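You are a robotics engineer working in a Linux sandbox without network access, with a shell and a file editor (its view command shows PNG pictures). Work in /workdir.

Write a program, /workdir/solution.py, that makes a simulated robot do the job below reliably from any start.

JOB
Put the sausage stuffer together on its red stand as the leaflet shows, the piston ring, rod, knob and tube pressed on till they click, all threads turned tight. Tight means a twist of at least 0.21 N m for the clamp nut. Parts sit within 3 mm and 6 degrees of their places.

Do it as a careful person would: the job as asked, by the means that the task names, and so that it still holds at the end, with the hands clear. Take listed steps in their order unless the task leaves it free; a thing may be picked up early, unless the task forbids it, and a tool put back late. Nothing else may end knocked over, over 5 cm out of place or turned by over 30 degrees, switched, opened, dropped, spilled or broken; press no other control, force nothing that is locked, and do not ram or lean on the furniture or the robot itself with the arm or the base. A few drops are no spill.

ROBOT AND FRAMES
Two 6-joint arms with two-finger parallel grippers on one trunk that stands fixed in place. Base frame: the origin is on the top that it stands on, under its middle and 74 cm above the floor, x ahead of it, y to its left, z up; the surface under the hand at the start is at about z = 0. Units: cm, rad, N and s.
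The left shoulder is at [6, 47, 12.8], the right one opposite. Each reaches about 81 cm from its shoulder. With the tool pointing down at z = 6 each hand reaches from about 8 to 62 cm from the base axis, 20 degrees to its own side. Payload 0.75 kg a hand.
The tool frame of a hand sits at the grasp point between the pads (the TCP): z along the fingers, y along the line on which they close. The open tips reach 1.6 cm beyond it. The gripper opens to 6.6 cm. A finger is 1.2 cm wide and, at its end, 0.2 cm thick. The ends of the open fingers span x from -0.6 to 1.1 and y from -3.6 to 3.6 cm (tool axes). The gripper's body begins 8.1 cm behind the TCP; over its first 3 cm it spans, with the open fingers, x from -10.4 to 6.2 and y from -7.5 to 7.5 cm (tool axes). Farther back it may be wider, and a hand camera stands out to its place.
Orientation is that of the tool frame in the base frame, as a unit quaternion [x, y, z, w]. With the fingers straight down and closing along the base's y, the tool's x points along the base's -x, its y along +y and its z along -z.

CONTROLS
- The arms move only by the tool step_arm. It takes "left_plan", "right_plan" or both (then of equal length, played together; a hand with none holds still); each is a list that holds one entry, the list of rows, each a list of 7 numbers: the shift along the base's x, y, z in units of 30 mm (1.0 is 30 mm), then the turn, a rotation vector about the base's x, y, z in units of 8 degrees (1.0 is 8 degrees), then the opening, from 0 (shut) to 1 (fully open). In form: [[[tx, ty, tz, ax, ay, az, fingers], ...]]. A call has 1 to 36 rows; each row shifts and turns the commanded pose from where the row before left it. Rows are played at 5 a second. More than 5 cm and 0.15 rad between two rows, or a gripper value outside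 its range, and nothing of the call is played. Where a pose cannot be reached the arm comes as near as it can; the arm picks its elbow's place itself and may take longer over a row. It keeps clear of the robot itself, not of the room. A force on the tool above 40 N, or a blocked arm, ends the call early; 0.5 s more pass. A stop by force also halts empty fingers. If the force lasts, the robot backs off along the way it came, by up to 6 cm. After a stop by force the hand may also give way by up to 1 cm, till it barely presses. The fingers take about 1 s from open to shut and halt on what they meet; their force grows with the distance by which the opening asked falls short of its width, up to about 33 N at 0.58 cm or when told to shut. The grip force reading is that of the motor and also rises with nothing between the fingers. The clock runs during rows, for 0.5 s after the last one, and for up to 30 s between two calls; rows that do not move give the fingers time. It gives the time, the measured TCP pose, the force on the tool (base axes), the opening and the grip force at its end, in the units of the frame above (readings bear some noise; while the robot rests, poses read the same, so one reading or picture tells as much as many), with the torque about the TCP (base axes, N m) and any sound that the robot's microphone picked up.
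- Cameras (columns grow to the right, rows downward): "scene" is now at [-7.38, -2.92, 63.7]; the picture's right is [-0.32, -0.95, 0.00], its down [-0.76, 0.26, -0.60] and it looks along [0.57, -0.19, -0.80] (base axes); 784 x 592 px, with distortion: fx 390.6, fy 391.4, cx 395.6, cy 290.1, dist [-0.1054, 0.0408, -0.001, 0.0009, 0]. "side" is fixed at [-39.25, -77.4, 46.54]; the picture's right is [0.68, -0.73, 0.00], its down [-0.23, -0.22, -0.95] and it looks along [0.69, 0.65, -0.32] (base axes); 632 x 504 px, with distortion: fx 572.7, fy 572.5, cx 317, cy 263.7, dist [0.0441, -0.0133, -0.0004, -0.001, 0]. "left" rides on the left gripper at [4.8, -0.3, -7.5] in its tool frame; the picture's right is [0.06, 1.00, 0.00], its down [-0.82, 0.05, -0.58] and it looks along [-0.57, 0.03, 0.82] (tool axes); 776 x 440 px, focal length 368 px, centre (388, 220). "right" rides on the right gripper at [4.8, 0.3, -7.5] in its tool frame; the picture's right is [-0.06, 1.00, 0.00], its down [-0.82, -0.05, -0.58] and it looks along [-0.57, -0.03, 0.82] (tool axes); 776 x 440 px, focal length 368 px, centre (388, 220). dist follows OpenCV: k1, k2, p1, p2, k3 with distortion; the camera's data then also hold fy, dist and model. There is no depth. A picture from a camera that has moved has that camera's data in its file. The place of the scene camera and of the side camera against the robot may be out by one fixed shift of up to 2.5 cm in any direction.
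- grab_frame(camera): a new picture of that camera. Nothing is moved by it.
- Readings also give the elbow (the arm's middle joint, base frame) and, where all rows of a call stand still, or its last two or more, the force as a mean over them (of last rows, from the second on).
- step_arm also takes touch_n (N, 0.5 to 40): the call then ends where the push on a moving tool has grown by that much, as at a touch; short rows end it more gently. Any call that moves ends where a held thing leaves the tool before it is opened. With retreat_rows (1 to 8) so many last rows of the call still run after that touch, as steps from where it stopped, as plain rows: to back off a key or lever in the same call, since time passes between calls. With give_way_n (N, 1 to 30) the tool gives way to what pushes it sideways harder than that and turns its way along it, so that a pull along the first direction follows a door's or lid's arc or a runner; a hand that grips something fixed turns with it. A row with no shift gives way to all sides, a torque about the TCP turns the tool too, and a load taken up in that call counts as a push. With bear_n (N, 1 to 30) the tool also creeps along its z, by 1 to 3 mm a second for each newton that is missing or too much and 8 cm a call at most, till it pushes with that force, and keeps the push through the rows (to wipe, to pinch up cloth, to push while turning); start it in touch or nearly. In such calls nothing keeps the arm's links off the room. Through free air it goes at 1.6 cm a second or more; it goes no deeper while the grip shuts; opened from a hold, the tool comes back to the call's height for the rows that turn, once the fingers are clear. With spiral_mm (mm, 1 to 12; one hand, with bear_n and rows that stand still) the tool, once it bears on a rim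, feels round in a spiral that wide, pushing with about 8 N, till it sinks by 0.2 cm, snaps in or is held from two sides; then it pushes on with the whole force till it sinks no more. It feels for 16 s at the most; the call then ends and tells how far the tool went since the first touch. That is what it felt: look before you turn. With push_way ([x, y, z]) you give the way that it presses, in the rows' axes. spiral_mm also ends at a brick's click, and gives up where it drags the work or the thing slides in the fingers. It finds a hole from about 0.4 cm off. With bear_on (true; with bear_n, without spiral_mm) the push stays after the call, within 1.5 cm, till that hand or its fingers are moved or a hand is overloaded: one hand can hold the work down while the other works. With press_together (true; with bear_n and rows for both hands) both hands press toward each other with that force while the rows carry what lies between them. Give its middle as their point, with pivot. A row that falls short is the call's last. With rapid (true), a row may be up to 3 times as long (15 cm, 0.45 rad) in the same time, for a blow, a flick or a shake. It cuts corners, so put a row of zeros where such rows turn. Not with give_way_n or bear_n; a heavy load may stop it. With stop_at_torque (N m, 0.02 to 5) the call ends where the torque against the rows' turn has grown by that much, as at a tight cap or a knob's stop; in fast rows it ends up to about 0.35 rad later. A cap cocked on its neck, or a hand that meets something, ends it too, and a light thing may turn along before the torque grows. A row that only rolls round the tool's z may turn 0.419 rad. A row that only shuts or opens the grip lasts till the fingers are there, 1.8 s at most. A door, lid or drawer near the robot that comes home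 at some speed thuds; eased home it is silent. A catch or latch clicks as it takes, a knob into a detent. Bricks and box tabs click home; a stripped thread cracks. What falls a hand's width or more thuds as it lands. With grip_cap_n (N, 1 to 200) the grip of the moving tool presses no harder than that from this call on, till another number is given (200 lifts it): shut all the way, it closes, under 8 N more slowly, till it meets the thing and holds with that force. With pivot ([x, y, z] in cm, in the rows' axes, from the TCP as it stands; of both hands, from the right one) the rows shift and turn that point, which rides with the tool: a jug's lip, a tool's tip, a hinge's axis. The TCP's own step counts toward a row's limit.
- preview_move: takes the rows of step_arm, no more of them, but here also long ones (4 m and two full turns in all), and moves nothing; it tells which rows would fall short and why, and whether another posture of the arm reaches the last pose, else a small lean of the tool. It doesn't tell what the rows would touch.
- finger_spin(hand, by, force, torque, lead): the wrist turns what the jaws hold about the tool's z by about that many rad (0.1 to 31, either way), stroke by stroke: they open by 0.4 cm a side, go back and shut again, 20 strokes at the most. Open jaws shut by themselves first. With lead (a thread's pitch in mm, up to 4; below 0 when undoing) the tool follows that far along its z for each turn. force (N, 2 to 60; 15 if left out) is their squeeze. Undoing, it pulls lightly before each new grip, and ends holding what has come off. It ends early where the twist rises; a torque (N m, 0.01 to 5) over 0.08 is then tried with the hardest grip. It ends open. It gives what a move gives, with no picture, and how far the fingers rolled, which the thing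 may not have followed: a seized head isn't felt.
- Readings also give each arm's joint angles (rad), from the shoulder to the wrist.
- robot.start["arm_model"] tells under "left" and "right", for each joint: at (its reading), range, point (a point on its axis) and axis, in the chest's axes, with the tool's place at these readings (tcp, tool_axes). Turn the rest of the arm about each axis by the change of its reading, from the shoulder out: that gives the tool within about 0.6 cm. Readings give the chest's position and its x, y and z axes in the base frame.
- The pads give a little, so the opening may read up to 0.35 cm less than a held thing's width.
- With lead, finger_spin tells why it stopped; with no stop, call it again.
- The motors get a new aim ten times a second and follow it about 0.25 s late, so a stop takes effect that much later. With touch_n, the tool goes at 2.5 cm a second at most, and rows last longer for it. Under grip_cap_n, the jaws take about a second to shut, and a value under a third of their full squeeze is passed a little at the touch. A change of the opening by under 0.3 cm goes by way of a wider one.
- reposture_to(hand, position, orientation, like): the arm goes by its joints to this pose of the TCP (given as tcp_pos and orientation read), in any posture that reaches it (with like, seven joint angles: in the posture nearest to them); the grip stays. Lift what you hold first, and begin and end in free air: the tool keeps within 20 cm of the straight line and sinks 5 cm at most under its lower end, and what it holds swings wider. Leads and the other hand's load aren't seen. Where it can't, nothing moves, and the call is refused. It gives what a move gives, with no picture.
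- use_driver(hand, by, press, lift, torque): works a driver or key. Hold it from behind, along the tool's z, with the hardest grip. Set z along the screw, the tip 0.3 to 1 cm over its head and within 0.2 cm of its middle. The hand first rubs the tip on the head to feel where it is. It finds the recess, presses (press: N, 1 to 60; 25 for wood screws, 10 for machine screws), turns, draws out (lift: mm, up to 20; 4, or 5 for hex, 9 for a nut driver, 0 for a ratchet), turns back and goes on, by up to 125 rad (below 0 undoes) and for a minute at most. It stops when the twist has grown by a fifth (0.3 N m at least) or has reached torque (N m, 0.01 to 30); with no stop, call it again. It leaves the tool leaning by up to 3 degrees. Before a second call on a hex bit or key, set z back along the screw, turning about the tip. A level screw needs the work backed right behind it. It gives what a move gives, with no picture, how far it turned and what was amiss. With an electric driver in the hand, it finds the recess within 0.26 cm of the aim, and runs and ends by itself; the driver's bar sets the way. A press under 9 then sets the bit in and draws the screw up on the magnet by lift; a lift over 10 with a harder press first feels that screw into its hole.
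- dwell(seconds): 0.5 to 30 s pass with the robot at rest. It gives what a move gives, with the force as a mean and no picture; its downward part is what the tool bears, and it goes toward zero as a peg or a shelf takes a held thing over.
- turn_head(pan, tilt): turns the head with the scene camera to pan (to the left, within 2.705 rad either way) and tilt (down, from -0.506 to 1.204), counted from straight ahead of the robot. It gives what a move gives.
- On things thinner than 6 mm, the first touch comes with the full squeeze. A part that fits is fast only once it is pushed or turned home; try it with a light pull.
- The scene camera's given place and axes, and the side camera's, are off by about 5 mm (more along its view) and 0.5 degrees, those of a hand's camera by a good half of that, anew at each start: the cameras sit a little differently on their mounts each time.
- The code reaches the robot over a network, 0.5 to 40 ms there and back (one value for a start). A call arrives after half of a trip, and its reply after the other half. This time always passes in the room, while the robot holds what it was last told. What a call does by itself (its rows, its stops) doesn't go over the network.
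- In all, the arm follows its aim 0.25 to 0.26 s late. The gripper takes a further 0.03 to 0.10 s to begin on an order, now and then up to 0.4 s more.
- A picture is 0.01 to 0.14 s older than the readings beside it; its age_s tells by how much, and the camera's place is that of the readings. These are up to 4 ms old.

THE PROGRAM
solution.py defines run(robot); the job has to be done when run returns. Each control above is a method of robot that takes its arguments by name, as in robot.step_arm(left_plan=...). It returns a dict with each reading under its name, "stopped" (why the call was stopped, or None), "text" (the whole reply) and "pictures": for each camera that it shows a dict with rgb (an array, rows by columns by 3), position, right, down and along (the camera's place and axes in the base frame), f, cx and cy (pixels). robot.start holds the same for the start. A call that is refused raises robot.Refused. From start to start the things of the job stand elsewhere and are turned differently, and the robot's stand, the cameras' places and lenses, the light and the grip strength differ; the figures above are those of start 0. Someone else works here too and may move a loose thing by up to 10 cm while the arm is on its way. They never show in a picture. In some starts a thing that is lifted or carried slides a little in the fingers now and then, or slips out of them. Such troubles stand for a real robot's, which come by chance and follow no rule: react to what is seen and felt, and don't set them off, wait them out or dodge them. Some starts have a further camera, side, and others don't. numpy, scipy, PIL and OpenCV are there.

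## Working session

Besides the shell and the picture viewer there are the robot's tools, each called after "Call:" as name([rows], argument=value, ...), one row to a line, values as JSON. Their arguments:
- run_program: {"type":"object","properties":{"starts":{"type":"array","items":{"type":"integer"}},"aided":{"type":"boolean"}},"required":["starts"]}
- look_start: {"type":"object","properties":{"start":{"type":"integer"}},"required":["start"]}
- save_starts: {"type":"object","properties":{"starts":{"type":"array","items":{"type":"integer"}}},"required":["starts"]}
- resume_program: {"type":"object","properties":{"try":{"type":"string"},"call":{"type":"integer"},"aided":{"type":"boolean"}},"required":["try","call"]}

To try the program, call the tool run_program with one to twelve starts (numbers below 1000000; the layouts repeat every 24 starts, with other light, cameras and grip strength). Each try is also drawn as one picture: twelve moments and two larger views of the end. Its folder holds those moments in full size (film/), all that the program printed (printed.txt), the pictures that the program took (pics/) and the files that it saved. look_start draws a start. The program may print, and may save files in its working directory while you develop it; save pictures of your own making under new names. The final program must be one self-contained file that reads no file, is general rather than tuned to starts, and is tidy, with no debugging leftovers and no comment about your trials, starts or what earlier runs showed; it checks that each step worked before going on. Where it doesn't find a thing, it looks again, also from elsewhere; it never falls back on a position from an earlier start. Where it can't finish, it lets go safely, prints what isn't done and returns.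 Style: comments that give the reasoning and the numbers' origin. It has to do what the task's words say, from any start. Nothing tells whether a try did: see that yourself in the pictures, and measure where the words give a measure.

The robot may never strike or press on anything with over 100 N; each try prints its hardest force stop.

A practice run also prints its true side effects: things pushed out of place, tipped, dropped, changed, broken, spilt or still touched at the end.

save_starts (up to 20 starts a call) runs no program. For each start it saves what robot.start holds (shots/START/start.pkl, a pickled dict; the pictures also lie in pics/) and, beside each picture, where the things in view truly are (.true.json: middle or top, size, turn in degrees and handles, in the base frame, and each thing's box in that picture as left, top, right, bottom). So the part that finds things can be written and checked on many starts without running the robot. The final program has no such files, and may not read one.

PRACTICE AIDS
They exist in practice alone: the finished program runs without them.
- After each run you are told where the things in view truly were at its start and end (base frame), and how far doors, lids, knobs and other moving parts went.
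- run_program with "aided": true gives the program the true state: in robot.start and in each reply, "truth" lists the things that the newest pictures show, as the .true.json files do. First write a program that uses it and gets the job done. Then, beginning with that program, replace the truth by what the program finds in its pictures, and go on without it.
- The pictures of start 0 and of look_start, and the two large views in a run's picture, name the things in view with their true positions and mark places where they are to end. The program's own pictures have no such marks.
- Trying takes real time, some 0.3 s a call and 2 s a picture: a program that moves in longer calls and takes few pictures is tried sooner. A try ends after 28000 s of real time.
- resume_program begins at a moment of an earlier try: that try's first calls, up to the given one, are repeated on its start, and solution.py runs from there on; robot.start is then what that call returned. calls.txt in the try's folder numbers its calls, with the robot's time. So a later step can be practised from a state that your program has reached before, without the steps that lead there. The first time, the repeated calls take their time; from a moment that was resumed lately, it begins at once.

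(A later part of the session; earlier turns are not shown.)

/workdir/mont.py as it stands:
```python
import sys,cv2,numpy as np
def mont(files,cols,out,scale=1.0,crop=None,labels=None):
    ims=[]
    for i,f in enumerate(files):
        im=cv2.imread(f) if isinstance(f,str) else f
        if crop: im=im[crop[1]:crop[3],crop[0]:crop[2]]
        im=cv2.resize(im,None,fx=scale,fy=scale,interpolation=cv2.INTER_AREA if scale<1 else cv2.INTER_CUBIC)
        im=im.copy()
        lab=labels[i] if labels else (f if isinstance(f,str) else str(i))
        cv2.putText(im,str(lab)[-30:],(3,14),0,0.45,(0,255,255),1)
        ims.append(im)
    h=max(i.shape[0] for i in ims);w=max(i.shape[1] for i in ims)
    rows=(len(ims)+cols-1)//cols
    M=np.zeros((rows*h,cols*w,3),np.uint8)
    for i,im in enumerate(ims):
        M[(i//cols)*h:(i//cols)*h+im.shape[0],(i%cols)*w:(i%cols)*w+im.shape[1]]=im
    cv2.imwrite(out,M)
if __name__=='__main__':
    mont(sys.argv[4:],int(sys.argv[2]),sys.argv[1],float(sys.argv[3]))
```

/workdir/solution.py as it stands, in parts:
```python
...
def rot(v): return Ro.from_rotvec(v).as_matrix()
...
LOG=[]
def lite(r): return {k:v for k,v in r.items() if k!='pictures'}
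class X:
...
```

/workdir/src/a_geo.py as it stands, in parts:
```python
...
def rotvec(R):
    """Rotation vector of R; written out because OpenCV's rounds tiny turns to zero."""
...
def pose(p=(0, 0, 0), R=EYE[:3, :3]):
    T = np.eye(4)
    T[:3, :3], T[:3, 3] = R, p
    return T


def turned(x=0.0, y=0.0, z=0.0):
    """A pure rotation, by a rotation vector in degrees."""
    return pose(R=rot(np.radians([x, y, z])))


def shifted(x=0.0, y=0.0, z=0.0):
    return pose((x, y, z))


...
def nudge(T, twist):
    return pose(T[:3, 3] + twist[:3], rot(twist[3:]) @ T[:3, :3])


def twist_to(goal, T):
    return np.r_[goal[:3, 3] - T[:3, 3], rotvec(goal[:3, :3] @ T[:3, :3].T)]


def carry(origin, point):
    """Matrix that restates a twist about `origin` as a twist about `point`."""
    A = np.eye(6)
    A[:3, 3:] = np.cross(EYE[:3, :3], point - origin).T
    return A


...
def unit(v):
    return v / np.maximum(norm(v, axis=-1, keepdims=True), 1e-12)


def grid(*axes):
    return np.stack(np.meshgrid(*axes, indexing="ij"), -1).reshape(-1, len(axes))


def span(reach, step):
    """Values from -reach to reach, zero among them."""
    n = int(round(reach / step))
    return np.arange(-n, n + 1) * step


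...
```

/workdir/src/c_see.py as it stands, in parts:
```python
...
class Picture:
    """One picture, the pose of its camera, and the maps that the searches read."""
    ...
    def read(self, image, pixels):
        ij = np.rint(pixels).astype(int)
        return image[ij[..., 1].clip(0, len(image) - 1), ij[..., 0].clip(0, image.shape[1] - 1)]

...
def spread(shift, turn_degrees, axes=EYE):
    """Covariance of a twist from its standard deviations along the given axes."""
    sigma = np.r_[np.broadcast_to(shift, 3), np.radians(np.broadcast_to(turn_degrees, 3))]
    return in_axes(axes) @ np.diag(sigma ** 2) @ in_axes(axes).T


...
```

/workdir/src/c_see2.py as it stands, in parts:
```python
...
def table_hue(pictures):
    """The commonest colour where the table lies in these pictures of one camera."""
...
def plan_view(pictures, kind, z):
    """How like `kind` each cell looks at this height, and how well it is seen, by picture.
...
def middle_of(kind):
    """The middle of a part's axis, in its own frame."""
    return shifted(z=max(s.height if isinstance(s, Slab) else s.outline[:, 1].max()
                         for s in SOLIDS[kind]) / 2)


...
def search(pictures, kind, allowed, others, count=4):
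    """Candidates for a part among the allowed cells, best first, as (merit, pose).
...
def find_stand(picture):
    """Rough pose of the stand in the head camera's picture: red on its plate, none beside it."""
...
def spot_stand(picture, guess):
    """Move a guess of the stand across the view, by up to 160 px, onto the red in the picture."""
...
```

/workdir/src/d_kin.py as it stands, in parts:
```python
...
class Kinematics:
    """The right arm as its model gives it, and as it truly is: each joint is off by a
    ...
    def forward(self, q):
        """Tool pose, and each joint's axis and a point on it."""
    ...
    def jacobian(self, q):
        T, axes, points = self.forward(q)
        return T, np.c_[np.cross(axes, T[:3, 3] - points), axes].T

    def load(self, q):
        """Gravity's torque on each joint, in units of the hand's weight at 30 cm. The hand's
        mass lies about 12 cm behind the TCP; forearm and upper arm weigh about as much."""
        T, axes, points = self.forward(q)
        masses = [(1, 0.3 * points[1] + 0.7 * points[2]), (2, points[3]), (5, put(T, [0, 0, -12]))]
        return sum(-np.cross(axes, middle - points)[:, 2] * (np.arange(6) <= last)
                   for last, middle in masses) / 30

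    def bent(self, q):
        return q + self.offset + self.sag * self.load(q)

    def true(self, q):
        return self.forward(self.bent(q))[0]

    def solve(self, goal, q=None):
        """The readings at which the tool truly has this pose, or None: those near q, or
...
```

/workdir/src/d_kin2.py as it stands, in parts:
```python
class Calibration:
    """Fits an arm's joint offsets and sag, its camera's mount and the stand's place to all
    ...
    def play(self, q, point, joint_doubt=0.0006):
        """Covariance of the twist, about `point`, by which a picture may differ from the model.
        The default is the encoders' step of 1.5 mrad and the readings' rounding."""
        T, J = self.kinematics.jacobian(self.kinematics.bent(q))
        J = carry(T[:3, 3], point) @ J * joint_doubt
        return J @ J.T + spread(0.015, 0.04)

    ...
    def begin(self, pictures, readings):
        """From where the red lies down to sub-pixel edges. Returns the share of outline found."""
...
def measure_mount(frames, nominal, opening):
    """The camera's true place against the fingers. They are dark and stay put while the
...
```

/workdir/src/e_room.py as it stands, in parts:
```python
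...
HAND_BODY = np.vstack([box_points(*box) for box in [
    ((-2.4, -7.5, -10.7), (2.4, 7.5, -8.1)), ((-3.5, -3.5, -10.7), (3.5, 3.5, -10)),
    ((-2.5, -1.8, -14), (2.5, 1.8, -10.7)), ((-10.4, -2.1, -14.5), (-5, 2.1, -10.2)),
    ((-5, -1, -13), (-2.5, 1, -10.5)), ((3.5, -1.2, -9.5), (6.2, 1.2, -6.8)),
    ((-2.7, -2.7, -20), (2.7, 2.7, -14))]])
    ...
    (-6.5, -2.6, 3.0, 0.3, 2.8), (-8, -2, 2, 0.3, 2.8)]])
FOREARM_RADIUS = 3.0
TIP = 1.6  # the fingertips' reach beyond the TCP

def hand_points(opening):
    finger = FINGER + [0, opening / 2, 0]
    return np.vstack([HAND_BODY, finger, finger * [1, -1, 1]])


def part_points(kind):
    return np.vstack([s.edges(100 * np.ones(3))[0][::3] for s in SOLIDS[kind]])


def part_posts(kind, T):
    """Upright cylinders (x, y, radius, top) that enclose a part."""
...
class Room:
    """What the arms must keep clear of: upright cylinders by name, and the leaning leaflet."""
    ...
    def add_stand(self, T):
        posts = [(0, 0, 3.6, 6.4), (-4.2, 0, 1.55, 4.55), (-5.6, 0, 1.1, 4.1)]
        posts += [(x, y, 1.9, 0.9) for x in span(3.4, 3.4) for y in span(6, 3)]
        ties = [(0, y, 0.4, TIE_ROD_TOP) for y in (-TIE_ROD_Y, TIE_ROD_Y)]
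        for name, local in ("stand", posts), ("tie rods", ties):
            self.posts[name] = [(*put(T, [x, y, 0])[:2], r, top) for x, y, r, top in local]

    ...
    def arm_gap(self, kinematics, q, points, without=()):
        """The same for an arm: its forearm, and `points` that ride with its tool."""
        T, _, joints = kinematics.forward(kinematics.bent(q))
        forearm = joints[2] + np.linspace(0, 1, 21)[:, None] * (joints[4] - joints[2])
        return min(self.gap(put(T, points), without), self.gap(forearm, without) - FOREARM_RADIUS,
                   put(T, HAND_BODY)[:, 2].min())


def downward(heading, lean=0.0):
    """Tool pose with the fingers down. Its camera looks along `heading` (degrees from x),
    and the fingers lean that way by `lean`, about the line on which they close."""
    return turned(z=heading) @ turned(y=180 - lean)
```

View /workdir/v/a.png

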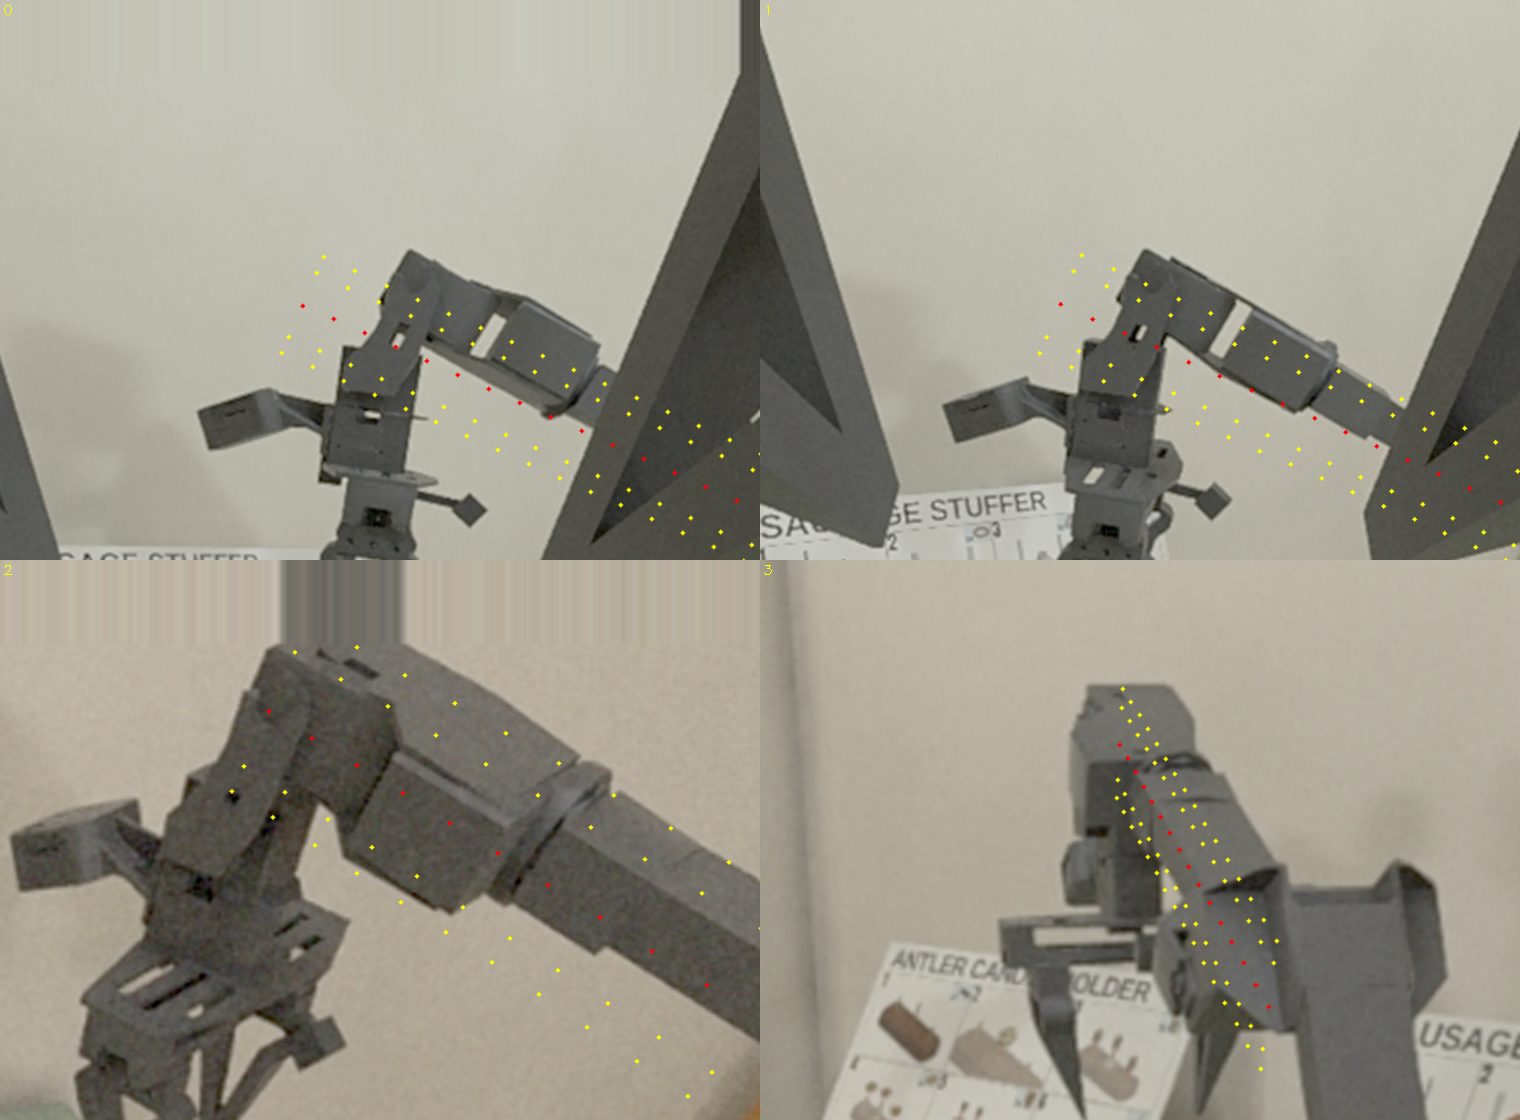

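```bash
cd /workdir; cat > dev/t8.py <<'E'
exec(open('/workdir/dev/lib.py').read())
np.set_printoptions(precision=2)
def ik(K,G,q):
    for _ in range(5): T,J=K.jacobian(q);q=q+np.linalg.solve(J,twist_to(G,T))
    return q
for s in(6,9,22):
    L=pickle.load(open(f'runs/007_start{s}/log.pkl','rb'));r0=L[0]['r'];K=Kinematics(r0['arm_model']['right'],np.array(r0['chest position']));A=[];B=[];Q=[];Ms=[];Cc=[]
    for e in [e for e in L if e['kind']=='pic'][:17]:
        r=e['r'];q=np.array(r['right_joint angles'])[JOINTS];T=pose(r['right_tcp_pos'],Ro.from_quat(r['right_orientation']).as_matrix());p=Picture(e['pic']).camera;u,_,v=np.linalg.svd(p[:3,:3]);p[:3,:3]=u@v
        F=K.forward(q)[0];A.append(twist_to(T,F));B.append(twist_to(p,F@MOUNT));Cc.append(twist_to(p,T@MOUNT));Q.append(ik(K,p@inv(MOUNT),q))
    sc=[10,10,10,1e3,1e3,1e3]
    for n,X in(('tcp-fk',A),('cam-fk',B),('cam-tcp',Cc)): print(s,n,np.mean(X,0)*sc,np.std(X,0)*sc)
    st=2*np.pi/4096;print('  grid strength cam',np.abs(np.exp(2j*np.pi*np.array(Q)/st).mean(0)),'joint',np.abs(np.exp(2j*np.pi*np.array([np.array(e['r']['right_joint angles'])[JOINTS] for e in L if e['kind']=='move'])/st).mean(0)),np.angle(np.exp(2j*np.pi*np.array([np.array(e['r']['right_joint angles'])[JOINTS] for e in L if e['kind']=='move'])/st).mean(0)),np.angle(np.exp(2j*np.pi*K.rest/st)))
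E
python dev/t8.py
```

```text
6 tcp-fk [ 0.09 -0.16 -0.25 -0.26  0.25 -0.04] [0.16 0.17 0.23 1.27 1.17 0.81]
6 cam-fk [ 0.29 -0.22 -0.07 -0.63  1.16 -0.78] [0.23 0.19 0.24 1.22 1.16 0.76]
6 cam-tcp [ 0.18 -0.08  0.17 -0.37  0.9  -0.74] [0.2  0.18 0.14 0.96 1.02 0.73]
  grid strength cam [0.39 0.3  0.18 0.2  0.27 0.16] joint [0.34 0.31 0.19 0.07 0.24 0.18] [-0.29 -0.43 -2.54 -1.5  -0.39 -1.46] [ 2.78  1.67  2.02 -0.7  -0.05  0.51]
9 tcp-fk [ 0.01  0.11 -0.06  0.    0.18  0.34] [0.21 0.16 0.31 1.06 1.35 0.87]
9 cam-fk [ 0.37 -0.02  0.05  0.05  0.81  0.42] [0.19 0.22 0.25 0.74 1.17 0.65]
9 cam-tcp [ 0.33 -0.13  0.12  0.05  0.64  0.07] [0.12 0.22 0.18 0.75 1.11 0.76]
  grid strength cam [0.51 0.16 0.18 0.33 0.25 0.1 ] joint [0.43 0.15 0.05 0.05 0.14 0.23] [ 1.01  2.24 -1.09 -0.77 -0.62  2.76] [ 0.87 -1.83  2.67  2.87 -0.96 -2.99]
22 tcp-fk [-0.03  0.23  0.05  0.27 -0.17  0.12] [0.23 0.2  0.27 1.03 1.53 1.37]
22 cam-fk [-0.26  0.27  0.15 -1.49  1.31  0.22] [0.19 0.17 0.27 0.93 1.17 1.11]
22 cam-tcp [-0.21  0.05  0.1  -1.76  1.49  0.1 ] [0.17 0.16 0.17 0.71 1.26 0.85]
  grid strength cam [0.32 0.19 0.22 0.12 0.36 0.16] joint [0.4  0.3  0.09 0.24 0.37 0.22] [-1.03 -3.01 -2.21  0.63  1.78  1.21] [-2.99  0.16 -0.96 -0.15  0.69 -1.16]
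```

```bash
cd /workdir; python - <<'E'
s=open('src/e_room.py').read()
s=s.replace('FOREARM_RADIUS = 3.0\n','''# The forearm's underside, as (along it from the wrist, sideways, down): motors, then the tube.
FOREARM = [grid(np.arange(-2, 12, 1.2), span(4.4, 1.1), [2.3]), grid(np.arange(11.5, 28, 1.2), span(2.2, 1.1), [1.7])]
''')
s=s.replace('''        T, _, joints = kinematics.forward(kinematics.bent(q))
        forearm = joints[2] + np.linspace(0, 1, 21)[:, None] * (joints[4] - joints[2])
        return min(self.gap(put(T, points), without), self.gap(forearm, without) - FOREARM_RADIUS,
                   put(T, HAND_BODY)[:, 2].min())
''','''        T, axes, joints = kinematics.forward(kinematics.bent(q))
        forearm = np.vstack([joints[4] + local @ [-axes[3], side, np.cross(side, axes[3])]
                             for local, side in zip(FOREARM, (axes[4], axes[2]))])
        return min(self.gap(put(T, points), without), self.gap(forearm, without),
                   put(T, HAND_BODY)[:, 2].min())
''')
open('src/e_room.py','w').write(s)
E
cat > src/f_arm.py <<'E'
# ---------------------------------------------------------------- moving

class Stuck(Exception):
    """A step that can't be finished."""


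class Arm:
    """One arm, commanded in true poses.

    Friction makes each joint stop short of its aim, so the aim is set ahead of the wanted
    angle by the lag that the joint last showed in that direction.
    """

    LAG = np.array([3.5, 17, 10, 4, 5, 4]) * 1e-3  # measured on slow moves to and fro
    OPEN = 6.6

    def __init__(self, robot, side, room):
        self.robot, self.side, self.room = robot, side, room
        self.model = Kinematics(robot.start["arm_model"][side], np.array(robot.start["chest position"]))
        self.lags = np.array([-self.LAG, self.LAG])
        self.opening = self.OPEN  # as asked; `width` is as read
        self.read(robot.start)
        self.aim = self.q.copy()
        self.mount = inv(self.read_pose) @ Picture(robot.start["pictures"][side]).camera
        self.calibration = self.table = None

    def read(self, reply):
        """Take the joint angles (good to 0.5 mrad) sharpened by the TCP's reading (0.1 mm, 1 mrad)."""
        self.reply, self.width = reply, reply[self.side + "_gripper_width"]
        *axis, w = reply[self.side + "_orientation"]
        self.read_pose = pose(reply[self.side + "_tcp_pos"], rot(unit(np.array(axis)) * 2 * np.arctan2(norm(axis), w)))
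        q = np.array(reply[self.side + "_joint angles"])[JOINTS]
        T, J = self.model.jacobian(q)
        weighted = J.T / np.repeat([0.012, 0.001], 3) ** 2
        self.q = q + np.linalg.solve(weighted @ J + np.eye(6) / 0.0005 ** 2, weighted @ twist_to(self.read_pose, T))

    @property
    def pose(self):
        return self.model.true(self.q)

    def frame(self):
        return self.robot.grab_frame(camera=self.side)["pictures"][self.side]

    def look(self):
        mount = self.calibration.mount
        picture = Picture(self.frame(), self.pose @ mount, mount, self.width)
        picture.table = self.table
        return picture

    def send(self, aims, **options):
        """Play joint aims as rows. False if the robot cut the call short."""
        rows, last = [], self.model.forward(self.aim)[0]
        for aim in aims:
            T = self.model.forward(aim)[0]
            step = twist_to(T, last)
            n = int(max(norm(step[:3]) / 4.9, norm(step[3:]) / 0.147)) + 1  # a row's limits
            rows += [[*(step[:3] / n / 3), *(np.degrees(step[3:]) / n / 8), self.opening / self.OPEN]] * n
            last, self.aim = T, aim
        for first in range(0, len(rows), 36):
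            self.read(self.robot.step_arm(**{self.side + "_plan": [rows[first:first + 36]]}, **options))
            if "commanded pose is now" in self.reply["text"] or self.reply["stopped"]:
                self.aim = self.q.copy()
                return False
        return True

    def follow(self, path, pace=3.0, free=True, **options):
        """Go through joint vectors at `pace` cm a row. `free`: nothing is touched on the way,
        so what a joint ends short of its aim is its lag."""
        aims, aim, wanted, way = [], self.aim, self.q, np.zeros(6)
        for start, end in zip([self.q, *path], path):
            move = self.model.jacobian((start + end) / 2)[1] @ (end - start)
            n = int(max(norm(move[:3]) / pace, norm(move[3:]) / min(0.13, 0.06 * pace))) + 1
            for q in np.linspace(start, end, n + 1)[1:]:
                # A joint that is within 0.4 mrad is left alone, rather than thrown into reverse.
                moves = np.abs(q - wanted) > 4e-4
                way, wanted = np.where(moves, np.sign(q - wanted), way), np.where(moves, q, wanted)
                aim = np.where(moves, q + np.where(way > 0, self.lags[1], self.lags[0]), aim)
                aims.append(aim)
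        done = self.send(aims, **options)
        if done and free:
            lag = np.clip((self.aim - self.q) * way, 0.2 * self.LAG, 2.5 * self.LAG)
            self.lags = np.where([way < 0, way > 0], lag * way, self.lags)
        return done

    def line(self, goal, q=None, step=1.5):
        """Joint vectors along the straight line to a pose, or None if it leaves the reach."""
        q = self.q if q is None else q
        start = self.model.true(q)
        move, path = twist_to(goal, start), []
        n = int(max(norm(move[:3]) / step, norm(move[3:]) / 0.1)) + 1
        for k in range(1, n + 1):
            q = self.model.solve(nudge(start, move * k / n), q)
            if q is None:
                return None
            path.append(q)
        return path

    def move(self, goal, pace=1.5, **options):
        path = self.line(goal, step=pace)
        if path is None:
            raise Stuck("a pose is out of reach")
        return self.follow(path, 1.01 * pace, **options)

    def settle(self, goal, tolerance, point=(0, 0, 0)):
        """Move, and correct till `point` of the tool is within the tolerance sideways."""
        for _ in range(5):
            if not self.move(goal):
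                return False
            error = put(goal, point) - put(self.pose, point)
            if norm(error * [1, 1, 0.5]) < tolerance and norm(twist_to(goal, self.pose)[3:]) < 0.1 * tolerance:
                break
        return True

    def grip(self, opening):
        self.opening = float(np.clip(opening, 0, self.OPEN))
        return self.send([self.aim] * 2)

    def route(self, q_goal, points, without):
        """The shortest clear way: straight up, across (if need be by way of a point beside
        the goal), and straight down. Across, the joints move evenly."""
        def column(q):
            nodes, T = [q], self.model.true(q)
            while len(nodes) < 10 and (q := self.model.solve(shifted(z=3 * len(nodes)) @ T, q)) is not None:
                nodes.append(q)
            return nodes

        def length(a, b):
            return norm((b - a) * [40, 40, 30, 10, 15, 5])  # cm that a radian moves the hand

        def clear(a, b):
            if (key := (id(a), id(b))) not in known:
                known[key] = all(
                    self.room.arm_gap(self.model, q, points, without) > 1.5
                    and put(self.model.true(q), points)[:, 2].min() > 2
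                    for q in np.linspace(a, b, int(length(a, b) / 1.5) + 2))
            return known[key]

        ups, downs, known = column(self.q), column(q_goal), {}
        goal = self.model.true(q_goal)
        beside = [self.model.solve(shifted(*(reach * unit(way)), z) @ goal, q_goal)
                  for way in grid([-1, 0, 1], [-1, 0, 1]) if way.any() for reach in (9, 17) for z in (0, 8)]
        ways = [(i, via, j) for i in range(len(ups)) for j in range(len(downs))
                for via in [[]] + [[q] for q in beside if q is not None]]

        def cost(way):
            across = [ups[way[0]], *way[1], downs[way[2]]]
            return 3 * (way[0] + way[2]) + 12 * len(way[1]) + sum(map(length, across, across[1:]))

        for i, via, j in sorted(ways, key=cost):
            across = [ups[i], *via, downs[j]]
            if all(clear(q, q) for q in across) and all(map(clear, across, across[1:])):
                # Doubled corners give the lagging arm time to reach them.
                return ups[1:i + 1] + [q for q in across for _ in range(2)][1:] + downs[:j][::-1]
        return None

    def travel(self, q_goal, load=(), without=(), opening=None):
        """Go by a clear way, with `load` (points in the tool frame) in the hand."""
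        points = np.vstack([hand_points(max(self.width, opening or 0)), *load])
        path = self.route(q_goal, points, (*without, "clutter"))
        if path is None:
            raise Stuck("there is no clear way for the arm")
        self.opening = opening or self.opening
        return self.follow(path, 2.5 if len(load) else 3.5)


E
cat > src/g_job.py <<'E'
# ---------------------------------------------------------------- the job

# How each part is held: the frame between the fingertips (z up) in the part's own frame,
# its width there, the opening on the way down, and the leans of the tool that will do.
ANY_LEAN = 0, 10, -10, 20, -20, 30, -30
GRIPS = {
    "seal": (shifted(z=0.15), 5.98, 6.6, (0, 10, -10)),
    "piston": (shifted(z=2.1), 2.22, 4.2, ANY_LEAN),
    "ring": (shifted(z=0.2), 5.17, 6.6, (0, 10, -10)),
    "rod": (shifted(z=10.5), 1.2, 3.6, ANY_LEAN),
    "barrel": (shifted(z=9.0), 6.0, 6.6, (20, 25, 30, 15)),
    "yoke": (shifted(z=0.25), 3.9, 5.6, ANY_LEAN),
    "bush": (shifted(z=1.3), 3.0, 4.6, ANY_LEAN),
    "nut": (shifted(z=0.65), 2.88, 4.4, ANY_LEAN),
    "knob": (shifted(z=1.65), 4.35, 6.0, ANY_LEAN),
    "tube": (shifted(z=0.8) @ turned(y=-90) @ shifted(z=-0.5), 3.05, 4.8, (30, 25, 35)),
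}

# Views of the stand for calibration, chosen so that every joint takes several angles:
# heading (from the direction in which the arm reaches), lean, sideways lean, TCP height.
STAND_VIEWS = [(0, 0, 0, 28), (0, 15, 0, 36), (0, 25, 0, 27), (0, 10, -25, 27), (-60, 10, 0, 27),
               (-100, -10, 0, 27), (-50, 0, 25, 27), (50, 15, 0, 27), (100, -10, 0, 27), (60, 0, -25, 27)]


def kind_of(name):
    return name.split()[0]


def in_hand(kind, heading, lean):
    """The part's pose in the tool frame. Parts go to the pads' middle, 0.3 cm off the tool's
    axis; nuts go on the axis, as they are spun about it."""
    return shifted(0 if kind == "nut" else 0.3, 0, TIP) @ inv(GRIPS[kind][0] @ downward(heading, lean))


class Job:
    def __init__(self, robot):
        self.robot, self.room = robot, Room()
        self.arm = Arm(robot, "right", self.room)
        self.parts = {}  # name -> pose, loose or fitted, but not while held
        self.fitted = []
        self.held = None  # (name, pose in the tool frame)

    @property
    def stand(self):
        return self.arm.calibration.stand

    def note(self, name, T):
        """Record where a part is, or with None that it isn't where it was."""
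        self.parts.pop(name, None)
        self.room.posts.pop(name, None)
        if T is not None:
            self.parts[name], self.room.posts[name] = T, part_posts(kind_of(name), T)

    def bodies(self, but=()):
        bodies = {name: (SOLIDS[kind_of(name)], T) for name, T in self.parts.items()}
        bodies["stand"] = SOLIDS["stand"], self.stand
        if self.held:
            bodies[self.held[0]] = SOLIDS[kind_of(self.held[0])], self.arm.pose @ self.held[1]
        return [body for name, body in bodies.items() if name not in but]

    # ------------------------------------------------------------ first look

    def view_of(self, arm, point, turn, height):
        """Tool pose at this height from which `point` shows above the fingers in the picture."""
        camera = turn @ arm.mount
        ray = camera[:3, :3] @ [0, -0.2, 1]
        return shifted(*(point - ray * (point[2] - height - camera[2, 3]) / ray[2] - camera[:3, 3])) @ turn

    def calibrate(self, arm, stand):
        way = stand[:2, 3] - arm.model.points[0, :2]
        frames, readings = [], []
        for heading, lean, sideways, height in STAND_VIEWS:
            turn = downward(np.degrees(np.arctan2(way[1], way[0])) + heading, lean) @ turned(x=-sideways)
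            q = arm.model.solve(self.view_of(arm, put(stand, 6 * UP), turn, height))
            if q is not None and arm.travel(q):
                frames.append(arm.frame())
                readings.append(arm.q)
        arm.calibration = Calibration(arm.model, measure_mount(frames, arm.mount, arm.width), stand, [3, 3, 0.2])
        mount = arm.calibration.mount
        pictures = [Picture(f, arm.calibration.camera(q), mount, arm.width) for f, q in zip(frames, readings)]
        arm.table = table_hue(pictures)
        for picture in pictures:
            picture.table = arm.table
        if arm.calibration.begin(pictures, readings) < 0.55:  # a right fit confirms about 0.8
            raise Stuck("the arm could not be calibrated on the stand")
        return pictures

    def free_cells(self, but=()):
        """Cells in which a loose part can lie: not in the robot, the stand, another part or the leaflet."""
        free = CELLS[:, 0] < self.room.leaflet_foot
        for name, posts in self.room.posts.items():
            if name not in (*but, "clutter"):
                for x, y, radius, _ in posts:
                    free &= np.hypot(CELLS[:, 0] - x, CELLS[:, 1] - y) > radius - 0.5
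        return free

    def survey(self):
        scene = Picture(self.robot.start["pictures"]["scene"])
        scene.table = table_hue([scene])
        rough = find_stand(scene)
        # Till then the stand is known to 3 cm and the tall loose parts not at all.
        self.room.posts["unknown"] = [(*rough[:2, 3], 40, TIE_ROD_TOP)]
        pictures = self.calibrate(self.arm, rough)
        del self.room.posts["unknown"]
        self.room.add_stand(self.stand)
        T = fit([scene], SOLIDS["stand"], spot_stand(scene, self.stand), spread(1.5, 0.5), (), (6, 4, 3, 2, 2))[0]
        scene.camera = self.stand @ inv(T) @ scene.camera
        pictures.append(scene)

        like, weight = plan_view(pictures, "table", 0)
        bare = (like * (weight > 0)).max(0) > 0.3
        behind = bare[:, np.abs(CELLS_Y - self.stand[1, 3]) < 14].mean(1) < 0.3
        self.room.leaflet_foot = min(CELLS_X[behind & (CELLS_X > self.stand[0, 3] + 7)], default=np.inf) - 0.6
        for name in "barrel", "yoke", "tube", "seal", "ring", "rod", "piston", "knob", "bush", "nut 1", "nut 2":
            found = search(pictures, kind_of(name), self.free_cells(), self.bodies())
            if found and found[0][0] > 0.33:
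                self.note(name, found[0][1])
        # What else covers the table is taken as 4 cm high, like the rack and the other kit's parts.
        free = self.free_cells().reshape(bare.shape).astype(np.uint8)
        clutter = (cv2.erode(free, np.ones((7, 7), np.uint8)) > 0) & ~bare & (weight.sum(0) > 0.2)
        self.room.posts["clutter"] = [(CELLS_X[2 * i], CELLS_Y[2 * j], 0.3, 4) for i, j in np.argwhere(clutter[::2, ::2])]

    # ------------------------------------------------------------ picking

    def plan_grasp(self, name, leans):
        """The best (heading, lean): well clear of everything, and as upright as can be."""
        kind, arm, T = kind_of(name), self.arm, self.parts[name]
        points, best = hand_points(GRIPS[kind][2]), (np.inf, None)
        headings = {"yoke": (0, 180), "tube": (180,)}.get(kind, range(0, 360, 15))
        on_rack = T[2, 3] > 0.5 and kind != "tube"
        for lean, heading in itertools.product(leans, headings):
            cost = 0.04 * abs(lean - leans[0])
            tool = T @ inv(in_hand(kind, heading, lean))
            if cost >= best[0] or (q := arm.model.solve(tool)) is None or arm.model.solve(shifted(z=5) @ tool, q) is None:
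                continue
            gap = self.room.arm_gap(arm.model, q, points, (name, "clutter"))
            soft = gap if on_rack else self.room.arm_gap(arm.model, q, points, (name,))
            cost += max(0, 1.5 - gap) ** 2 + 0.7 * np.clip(0.8 - soft, 0, 1.5) + 0.1 * abs(q[5])
            if gap > 0.3 and cost < best[0]:
                best = cost, (heading, lean)
        return best[1]

    def confirm(self, name, picture):
        """The part's pose in a close picture, or None if it isn't near where it was."""
        kind, others = kind_of(name), self.bodies([name])
        near = self.free_cells([name]) & (norm(CELLS - (self.parts[name] @ middle_of(kind))[:2, 3], axis=1) < 2)
        doubt = spread([0.3, 0.3, 0.15], [0.3, 0.3, 3 if kind in ("yoke", "tube") else 0.1])
        T, share, _ = fit([picture], SOLIDS[kind], self.parts[name], doubt, others, (16, 12, 8, 6, 4, 3, 2))
        return T if share > 0.4 else None

    def pick(self, name, leans=None):
        kind, arm = kind_of(name), self.arm
        _, width, opening, usual = GRIPS[kind]
        for _ in range(4):
            grasp = self.plan_grasp(name, leans or usual)
            if grasp is None:
                raise Stuck(f"the {name} can't be reached")
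            held = in_hand(kind, *grasp)
            rise = 2.5 + part_posts(kind, self.parts[name])[0][3] - put(self.parts[name] @ inv(held), TIP * UP)[2]
            arm.travel(arm.model.solve(shifted(z=min(rise, 5)) @ self.parts[name] @ inv(held)), without=[name] * (rise > 5), opening=opening)
            T = self.confirm(name, arm.look())
            if T is None:
                raise Stuck("not seen")
            self.note(name, T)
            arm.settle(shifted(z=1.2) @ T @ inv(held), 0.2)
            arm.settle(T @ inv(held), 0.08)
            arm.grip(0)
            if abs(arm.width - width + 0.15) < 0.45:
                held = inv(arm.pose) @ T
                held[1, 3] -= put(held, GRIPS[kind][0][:3, 3])[1]  # the jaws centre it
                self.note(name, None)
                self.held = name, held
                arm.move(shifted(z=5 if kind == "rod" else 2.5) @ arm.pose, 0.8)
                return
            arm.grip(opening)
        raise Stuck(f"the {name} could not be gripped")

    # ------------------------------------------------------------ fitting

    def plan_insertion(self, target, rise, release):
        """The target turned about its axis so that the hand has most room there."""
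        (name, held), arm = self.held, self.arm
        points, best = hand_points(release), (np.inf, None)
        for turn in (0, 180) if name == "yoke" else range(0, 360, 10):
            goal = target @ turned(z=turn)
            q = arm.model.solve(goal @ inv(held))
            if q is None or arm.model.solve(goal @ shifted(z=rise) @ inv(held), q) is None:
                continue
            gap = self.room.arm_gap(arm.model, q, points[points[:, 2] < -2], ["clutter", "rod", "barrel"] if name != "tube" else ["clutter"])
            cost = max(0, 1.5 - gap) ** 2 + 0.1 * abs(q[5]) + 2 * (1 + (goal @ inv(held))[2, 2])
            if gap > 0.3 and cost < best[0]:
                best = cost, goal
        if best[1] is None:
            raise Stuck(f"there is no room to put the {name} in")
        return best[1]

    def measure_held(self, picture):
        name, held = self.held
        tool = self.arm.pose
        A = carry(put(tool, TIP * UP), (tool @ held)[:3, 3])
        doubt = A @ spread([0.15, 0.06, 0.15], [1.5, 3, 1.5], tool) @ A.T
        T, share, _ = fit([picture], SOLIDS[kind_of(name)], tool @ held, doubt, self.bodies([name]), (12, 8, 6, 4, 3, 2, 2))
        self.held = name, inv(tool) @ T
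        return share

    def sight_stand(self, picture):
        """Put the picture's camera where the stand says that it is. Returns the correction
        from the model's tool pose to the one seen."""
        calibration, q = self.arm.calibration, self.arm.q
        T, share, _ = fit([picture], SOLIDS["stand"], self.stand, calibration.play(q, self.stand[:3, 3], 0.001),
                          self.bodies(["stand"]), (6, 4, 3, 2, 2))
        return T @ inv(self.stand)

    def bring(self, target, entry, hover, release):
        """Carry the held part to `hover` cm before its target and measure it there."""
        arm = self.arm
        self.measure_held(arm.look())
        name, held = self.held
        goal = self.plan_insertion(target, hover, release)
        arm.travel(arm.model.solve(goal @ shifted(z=hover) @ inv(held)), [put(held, part_points(kind_of(name)))])
        picture = arm.look()
        self.measure_held(picture)
        goal = self.sight_stand(picture) @ goal
        held = self.held[1]
        arm.move(goal @ shifted(z=entry + 1.2) @ inv(held))
        arm.settle(goal @ shifted(z=entry + 0.4) @ inv(held), 0.04, held[:3, 3])
        return goal

    def height(self, goal):
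        return (inv(goal) @ self.arm.pose @ self.held[1])[2, 3]

    def lower(self, goal, height, pace=0.3):
        self.arm.move(goal @ shifted(z=height) @ inv(self.held[1]), pace, free=False)
        return self.height(goal)

    def let_go(self, opening, T, rise=4):
        arm, name = self.arm, self.held[0]
        arm.grip(opening)
        self.held = None
        self.note(name, T)
        arm.move(shifted(z=rise) @ arm.pose, 1.0)
        picture = arm.look()
        fix = self.sight_stand(picture)
        T, share, _ = fit([picture], SOLIDS[kind_of(name)], fix @ T, spread(0.2, 2), self.bodies([name]), (12, 8, 6, 4, 3, 2, 2))
        self.note(name, inv(fix) @ T)

    def step(self, name, z, entry, hover, stops, release, target=None):
        self.pick(name)
        goal = self.bring(self.stand @ shifted(z=z) if target is None else target, entry, hover, release)
        for h in stops:
            print(name, h, self.lower(goal, h))
        picture = self.arm.look()
        self.measure_held(picture)
        self.sight_stand(picture)
        self.let_go(release, goal if name in ("seal",) else self.arm.pose @ self.held[1])


E
cat > src/h_run.py <<'E'
def run(robot):
    job = Job(robot)
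    job.survey()
    job.step("seal", 4.45, 1.93, 5, [1.85], 6.6)
    job.step("piston", 4.95, 1.45, 5, [0.3, 0], 3.4)
    P = job.parts["piston"]
    job.step("ring", 0, 0.81, 5, [0.4, 0, -0.3, -0.6, -0.9], 5.6, pose(P[:3, 3] + [0, 0, 0.85]))
    job.step("rod", 0, 1.9, 5, [1.4, 0.7, 0.3, 0, -0.4, -0.8], 3, pose(P[:3, 3] + [0, 0, 1.5]))
E
cat > dev/wrap.py <<'E'


# ======== development wrapper (not part of the final program)
import pickle as _pk, time as _tm, traceback as _tb, os as _os, re as _re
np.set_printoptions(precision=2, suppress=True, linewidth=220)
_LOG, _FITS, _ST = [], [], {"job": None, "n": 0}
_NAMES={'base seal':'seal','stuffer barrel':'barrel','piston':'piston','yoke bar':'yoke','guide bush':'bush','piston ring':'ring','push rod':'rod','clamp nut':'nut','palm knob':'knob','stuffing tube':'tube'}
_STD = ("t:", "left_", "right_", "chest", "head", "right joints", "left joints", "truth")
class _Rec:
    def __init__(s, robot):
        s._r, s.start, s.Refused = robot, robot.start, robot.Refused
    def __getattr__(s, name):
        def call(**kw):
            r = getattr(s._r, name)(**kw)
            _ST["n"] += 1
            e = {k: v for k, v in r.items() if k != "pictures"}
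            pics = {c: dict(p, rgb=cv2.imencode(".png", p["rgb"])[1]) for c, p in (r.get("pictures") or {}).items()}
            for c, p in (r.get("pictures") or {}).items(): _ST["last"] = (_ST["n"], p["rgb"]); _IDS[id(p["rgb"])] = _ST["n"]; _KEEP.append(p["rgb"]); del _KEEP[:-40]
            job = _ST["job"]
            _LOG.append(dict(n=_ST["n"], name=name, kw=kw, r=e, pics=pics, aim=None if job is None else job.arm.aim))
            if name != "grab_frame":
                sd = "left" if "left_plan" in kw or kw.get("hand") == "left" else "right"
                extra = " | ".join(l for l in r["text"].split("\n") if l.strip() and not l.startswith(_STD))
                rows = len(kw.get(sd + "_plan", [[]])[0]); opt = {k: v for k, v in kw.items() if "plan" not in k}
                print(f"  #{_ST['n']} t{r.get('t')} {name[:4]} {sd[0]}{rows} {opt or ''} p{r.get(sd+'_tcp_pos')} F{r.get(sd+'_force')} w{r.get(sd+'_gripper_width')} g{r.get(sd+'_finger_force')} {extra[:400]}")
            elif r.get("truth") and job is not None and job.arm.calibration:
                S = job.stand; G = shifted(6, -47) @ inv(pose(R=S[:3, :3])) @ shifted(-6, 47); c = (G @ S)[:3, 3]
                near = [(f"{_NAMES[t['name']]}", np.round(np.array(t["centre"]) - c, 2).tolist(), t["tilt"]) for t in r["truth"] if t["name"] in _NAMES and (_NAMES[t["name"]] == _ST.get("cur"))]
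                print(f"  #{_ST['n']} pic truth", near)
            return r
        return call
_IDS, _KEEP = {}, []
_fit = fit
def fit(pictures, solids, guess, doubt, others=(), *a, **k):
    out = _fit(pictures, solids, guess, doubt, others, *a, **k)
    import sys
    who = sys._getframe(1).f_code.co_name
    if who not in ("sight", "search", "measure_mount"):
        name = next((n for n, s in SOLIDS.items() if s is solids), "other"); job = _ST["job"]; p = pictures[-1]
        rel = twist_to(inv(job.stand) @ out[0], EYE); d = twist_to(out[0], guess)
        ax = job.stand[:3, :3].T @ out[0][:3, 2]
        print(f"    fit {who} {name} share {out[1]:.2f} moved mm{d[:3]*10} deg{np.degrees(d[3:])} at{rel[:3]} axis{np.degrees(ax[:2])} sd{np.sqrt(np.diag(out[2]))[:3]*10}")
        _FITS.append(dict(n=_IDS.get(id(p.rgb)), who=who, name=name, guess=guess, doubt=doubt, T=out[0], share=out[1], camera=p.camera, mount=job.arm.calibration.mount, width=job.arm.width,
                          others=[(next((n for n, s in SOLIDS.items() if s is so), None), T) for so, T in others], table=p.table, q=job.arm.q, stand=job.stand))
    return out
def _trace(cls, *names):
    for n in names:
        if not hasattr(cls, n): continue
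        def make(f, n):
            def g(self, *a, **k):
                if a and isinstance(a[0], str): _ST["cur"] = a[0].split()[0]
                print(f"> {n} {[x for x in a if isinstance(x,(str,int,float))]} cpu{_tm.process_time():.0f}")
                r = f(self, *a, **k)
                if isinstance(r, (tuple, float, bool, int)) and len(str(r)) < 80: print(f"< {n} {r}")
                if n == "survey":
                    print("stand", self.stand[:2, 3], np.degrees(rotvec(self.stand[:3, :3])[2]), "cal", self.arm.calibration.x[:12] * 1e3, "foot", self.room.leaflet_foot, "clutter", len(self.room.posts["clutter"]))
                    print({k: T[:3, 3].round(1).tolist() for k, T in self.parts.items()})
                return r
            return g
        setattr(cls, n, make(getattr(cls, n), n))
_trace(Job, *globals().get("_TRACED", "survey pick plan_grasp bring let_go hunt relay press_down spin check".split()))
_init = Job.__init__
def _new(self, robot):
    _init(self, robot); _ST["job"] = self
Job.__init__ = _new
_run = run
def run(robot):
    st = robot.start
    _LOG.append(dict(n=0, name="start", kw={}, r={k: v for k, v in st.items() if k != "pictures"}, pics={c: dict(p, rgb=cv2.imencode(".png", p["rgb"])[1]) for c, p in (st.get("pictures") or {}).items()}))
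    try:
        import contextlib
        with open("trace.txt", "w", buffering=1) as f, contextlib.redirect_stdout(f):
            try: _run(_Rec(robot))
            except Exception: print(_tb.format_exc())
    finally:
        _pk.dump(dict(log=_LOG, fits=_FITS), open("log.pkl", "wb"))
        T = open("trace.txt").read().split("\n")
        print("\n".join([l[:300] for l in T if l and not l.startswith((" ", ">", "<", "{", "stand "))][-12:]))
E
cat > build.sh <<'E'
#!/bin/bash
cd /workdir
if [ "$1" = final ]; then cat src/*.py > solution.py; else cat src/*.py dev/wrap.py > solution.py; fi
python -c "import runpy;runpy.run_path('solution.py')" && echo built
E
chmod +x build.sh; ./build.sh
```

```text
built
```

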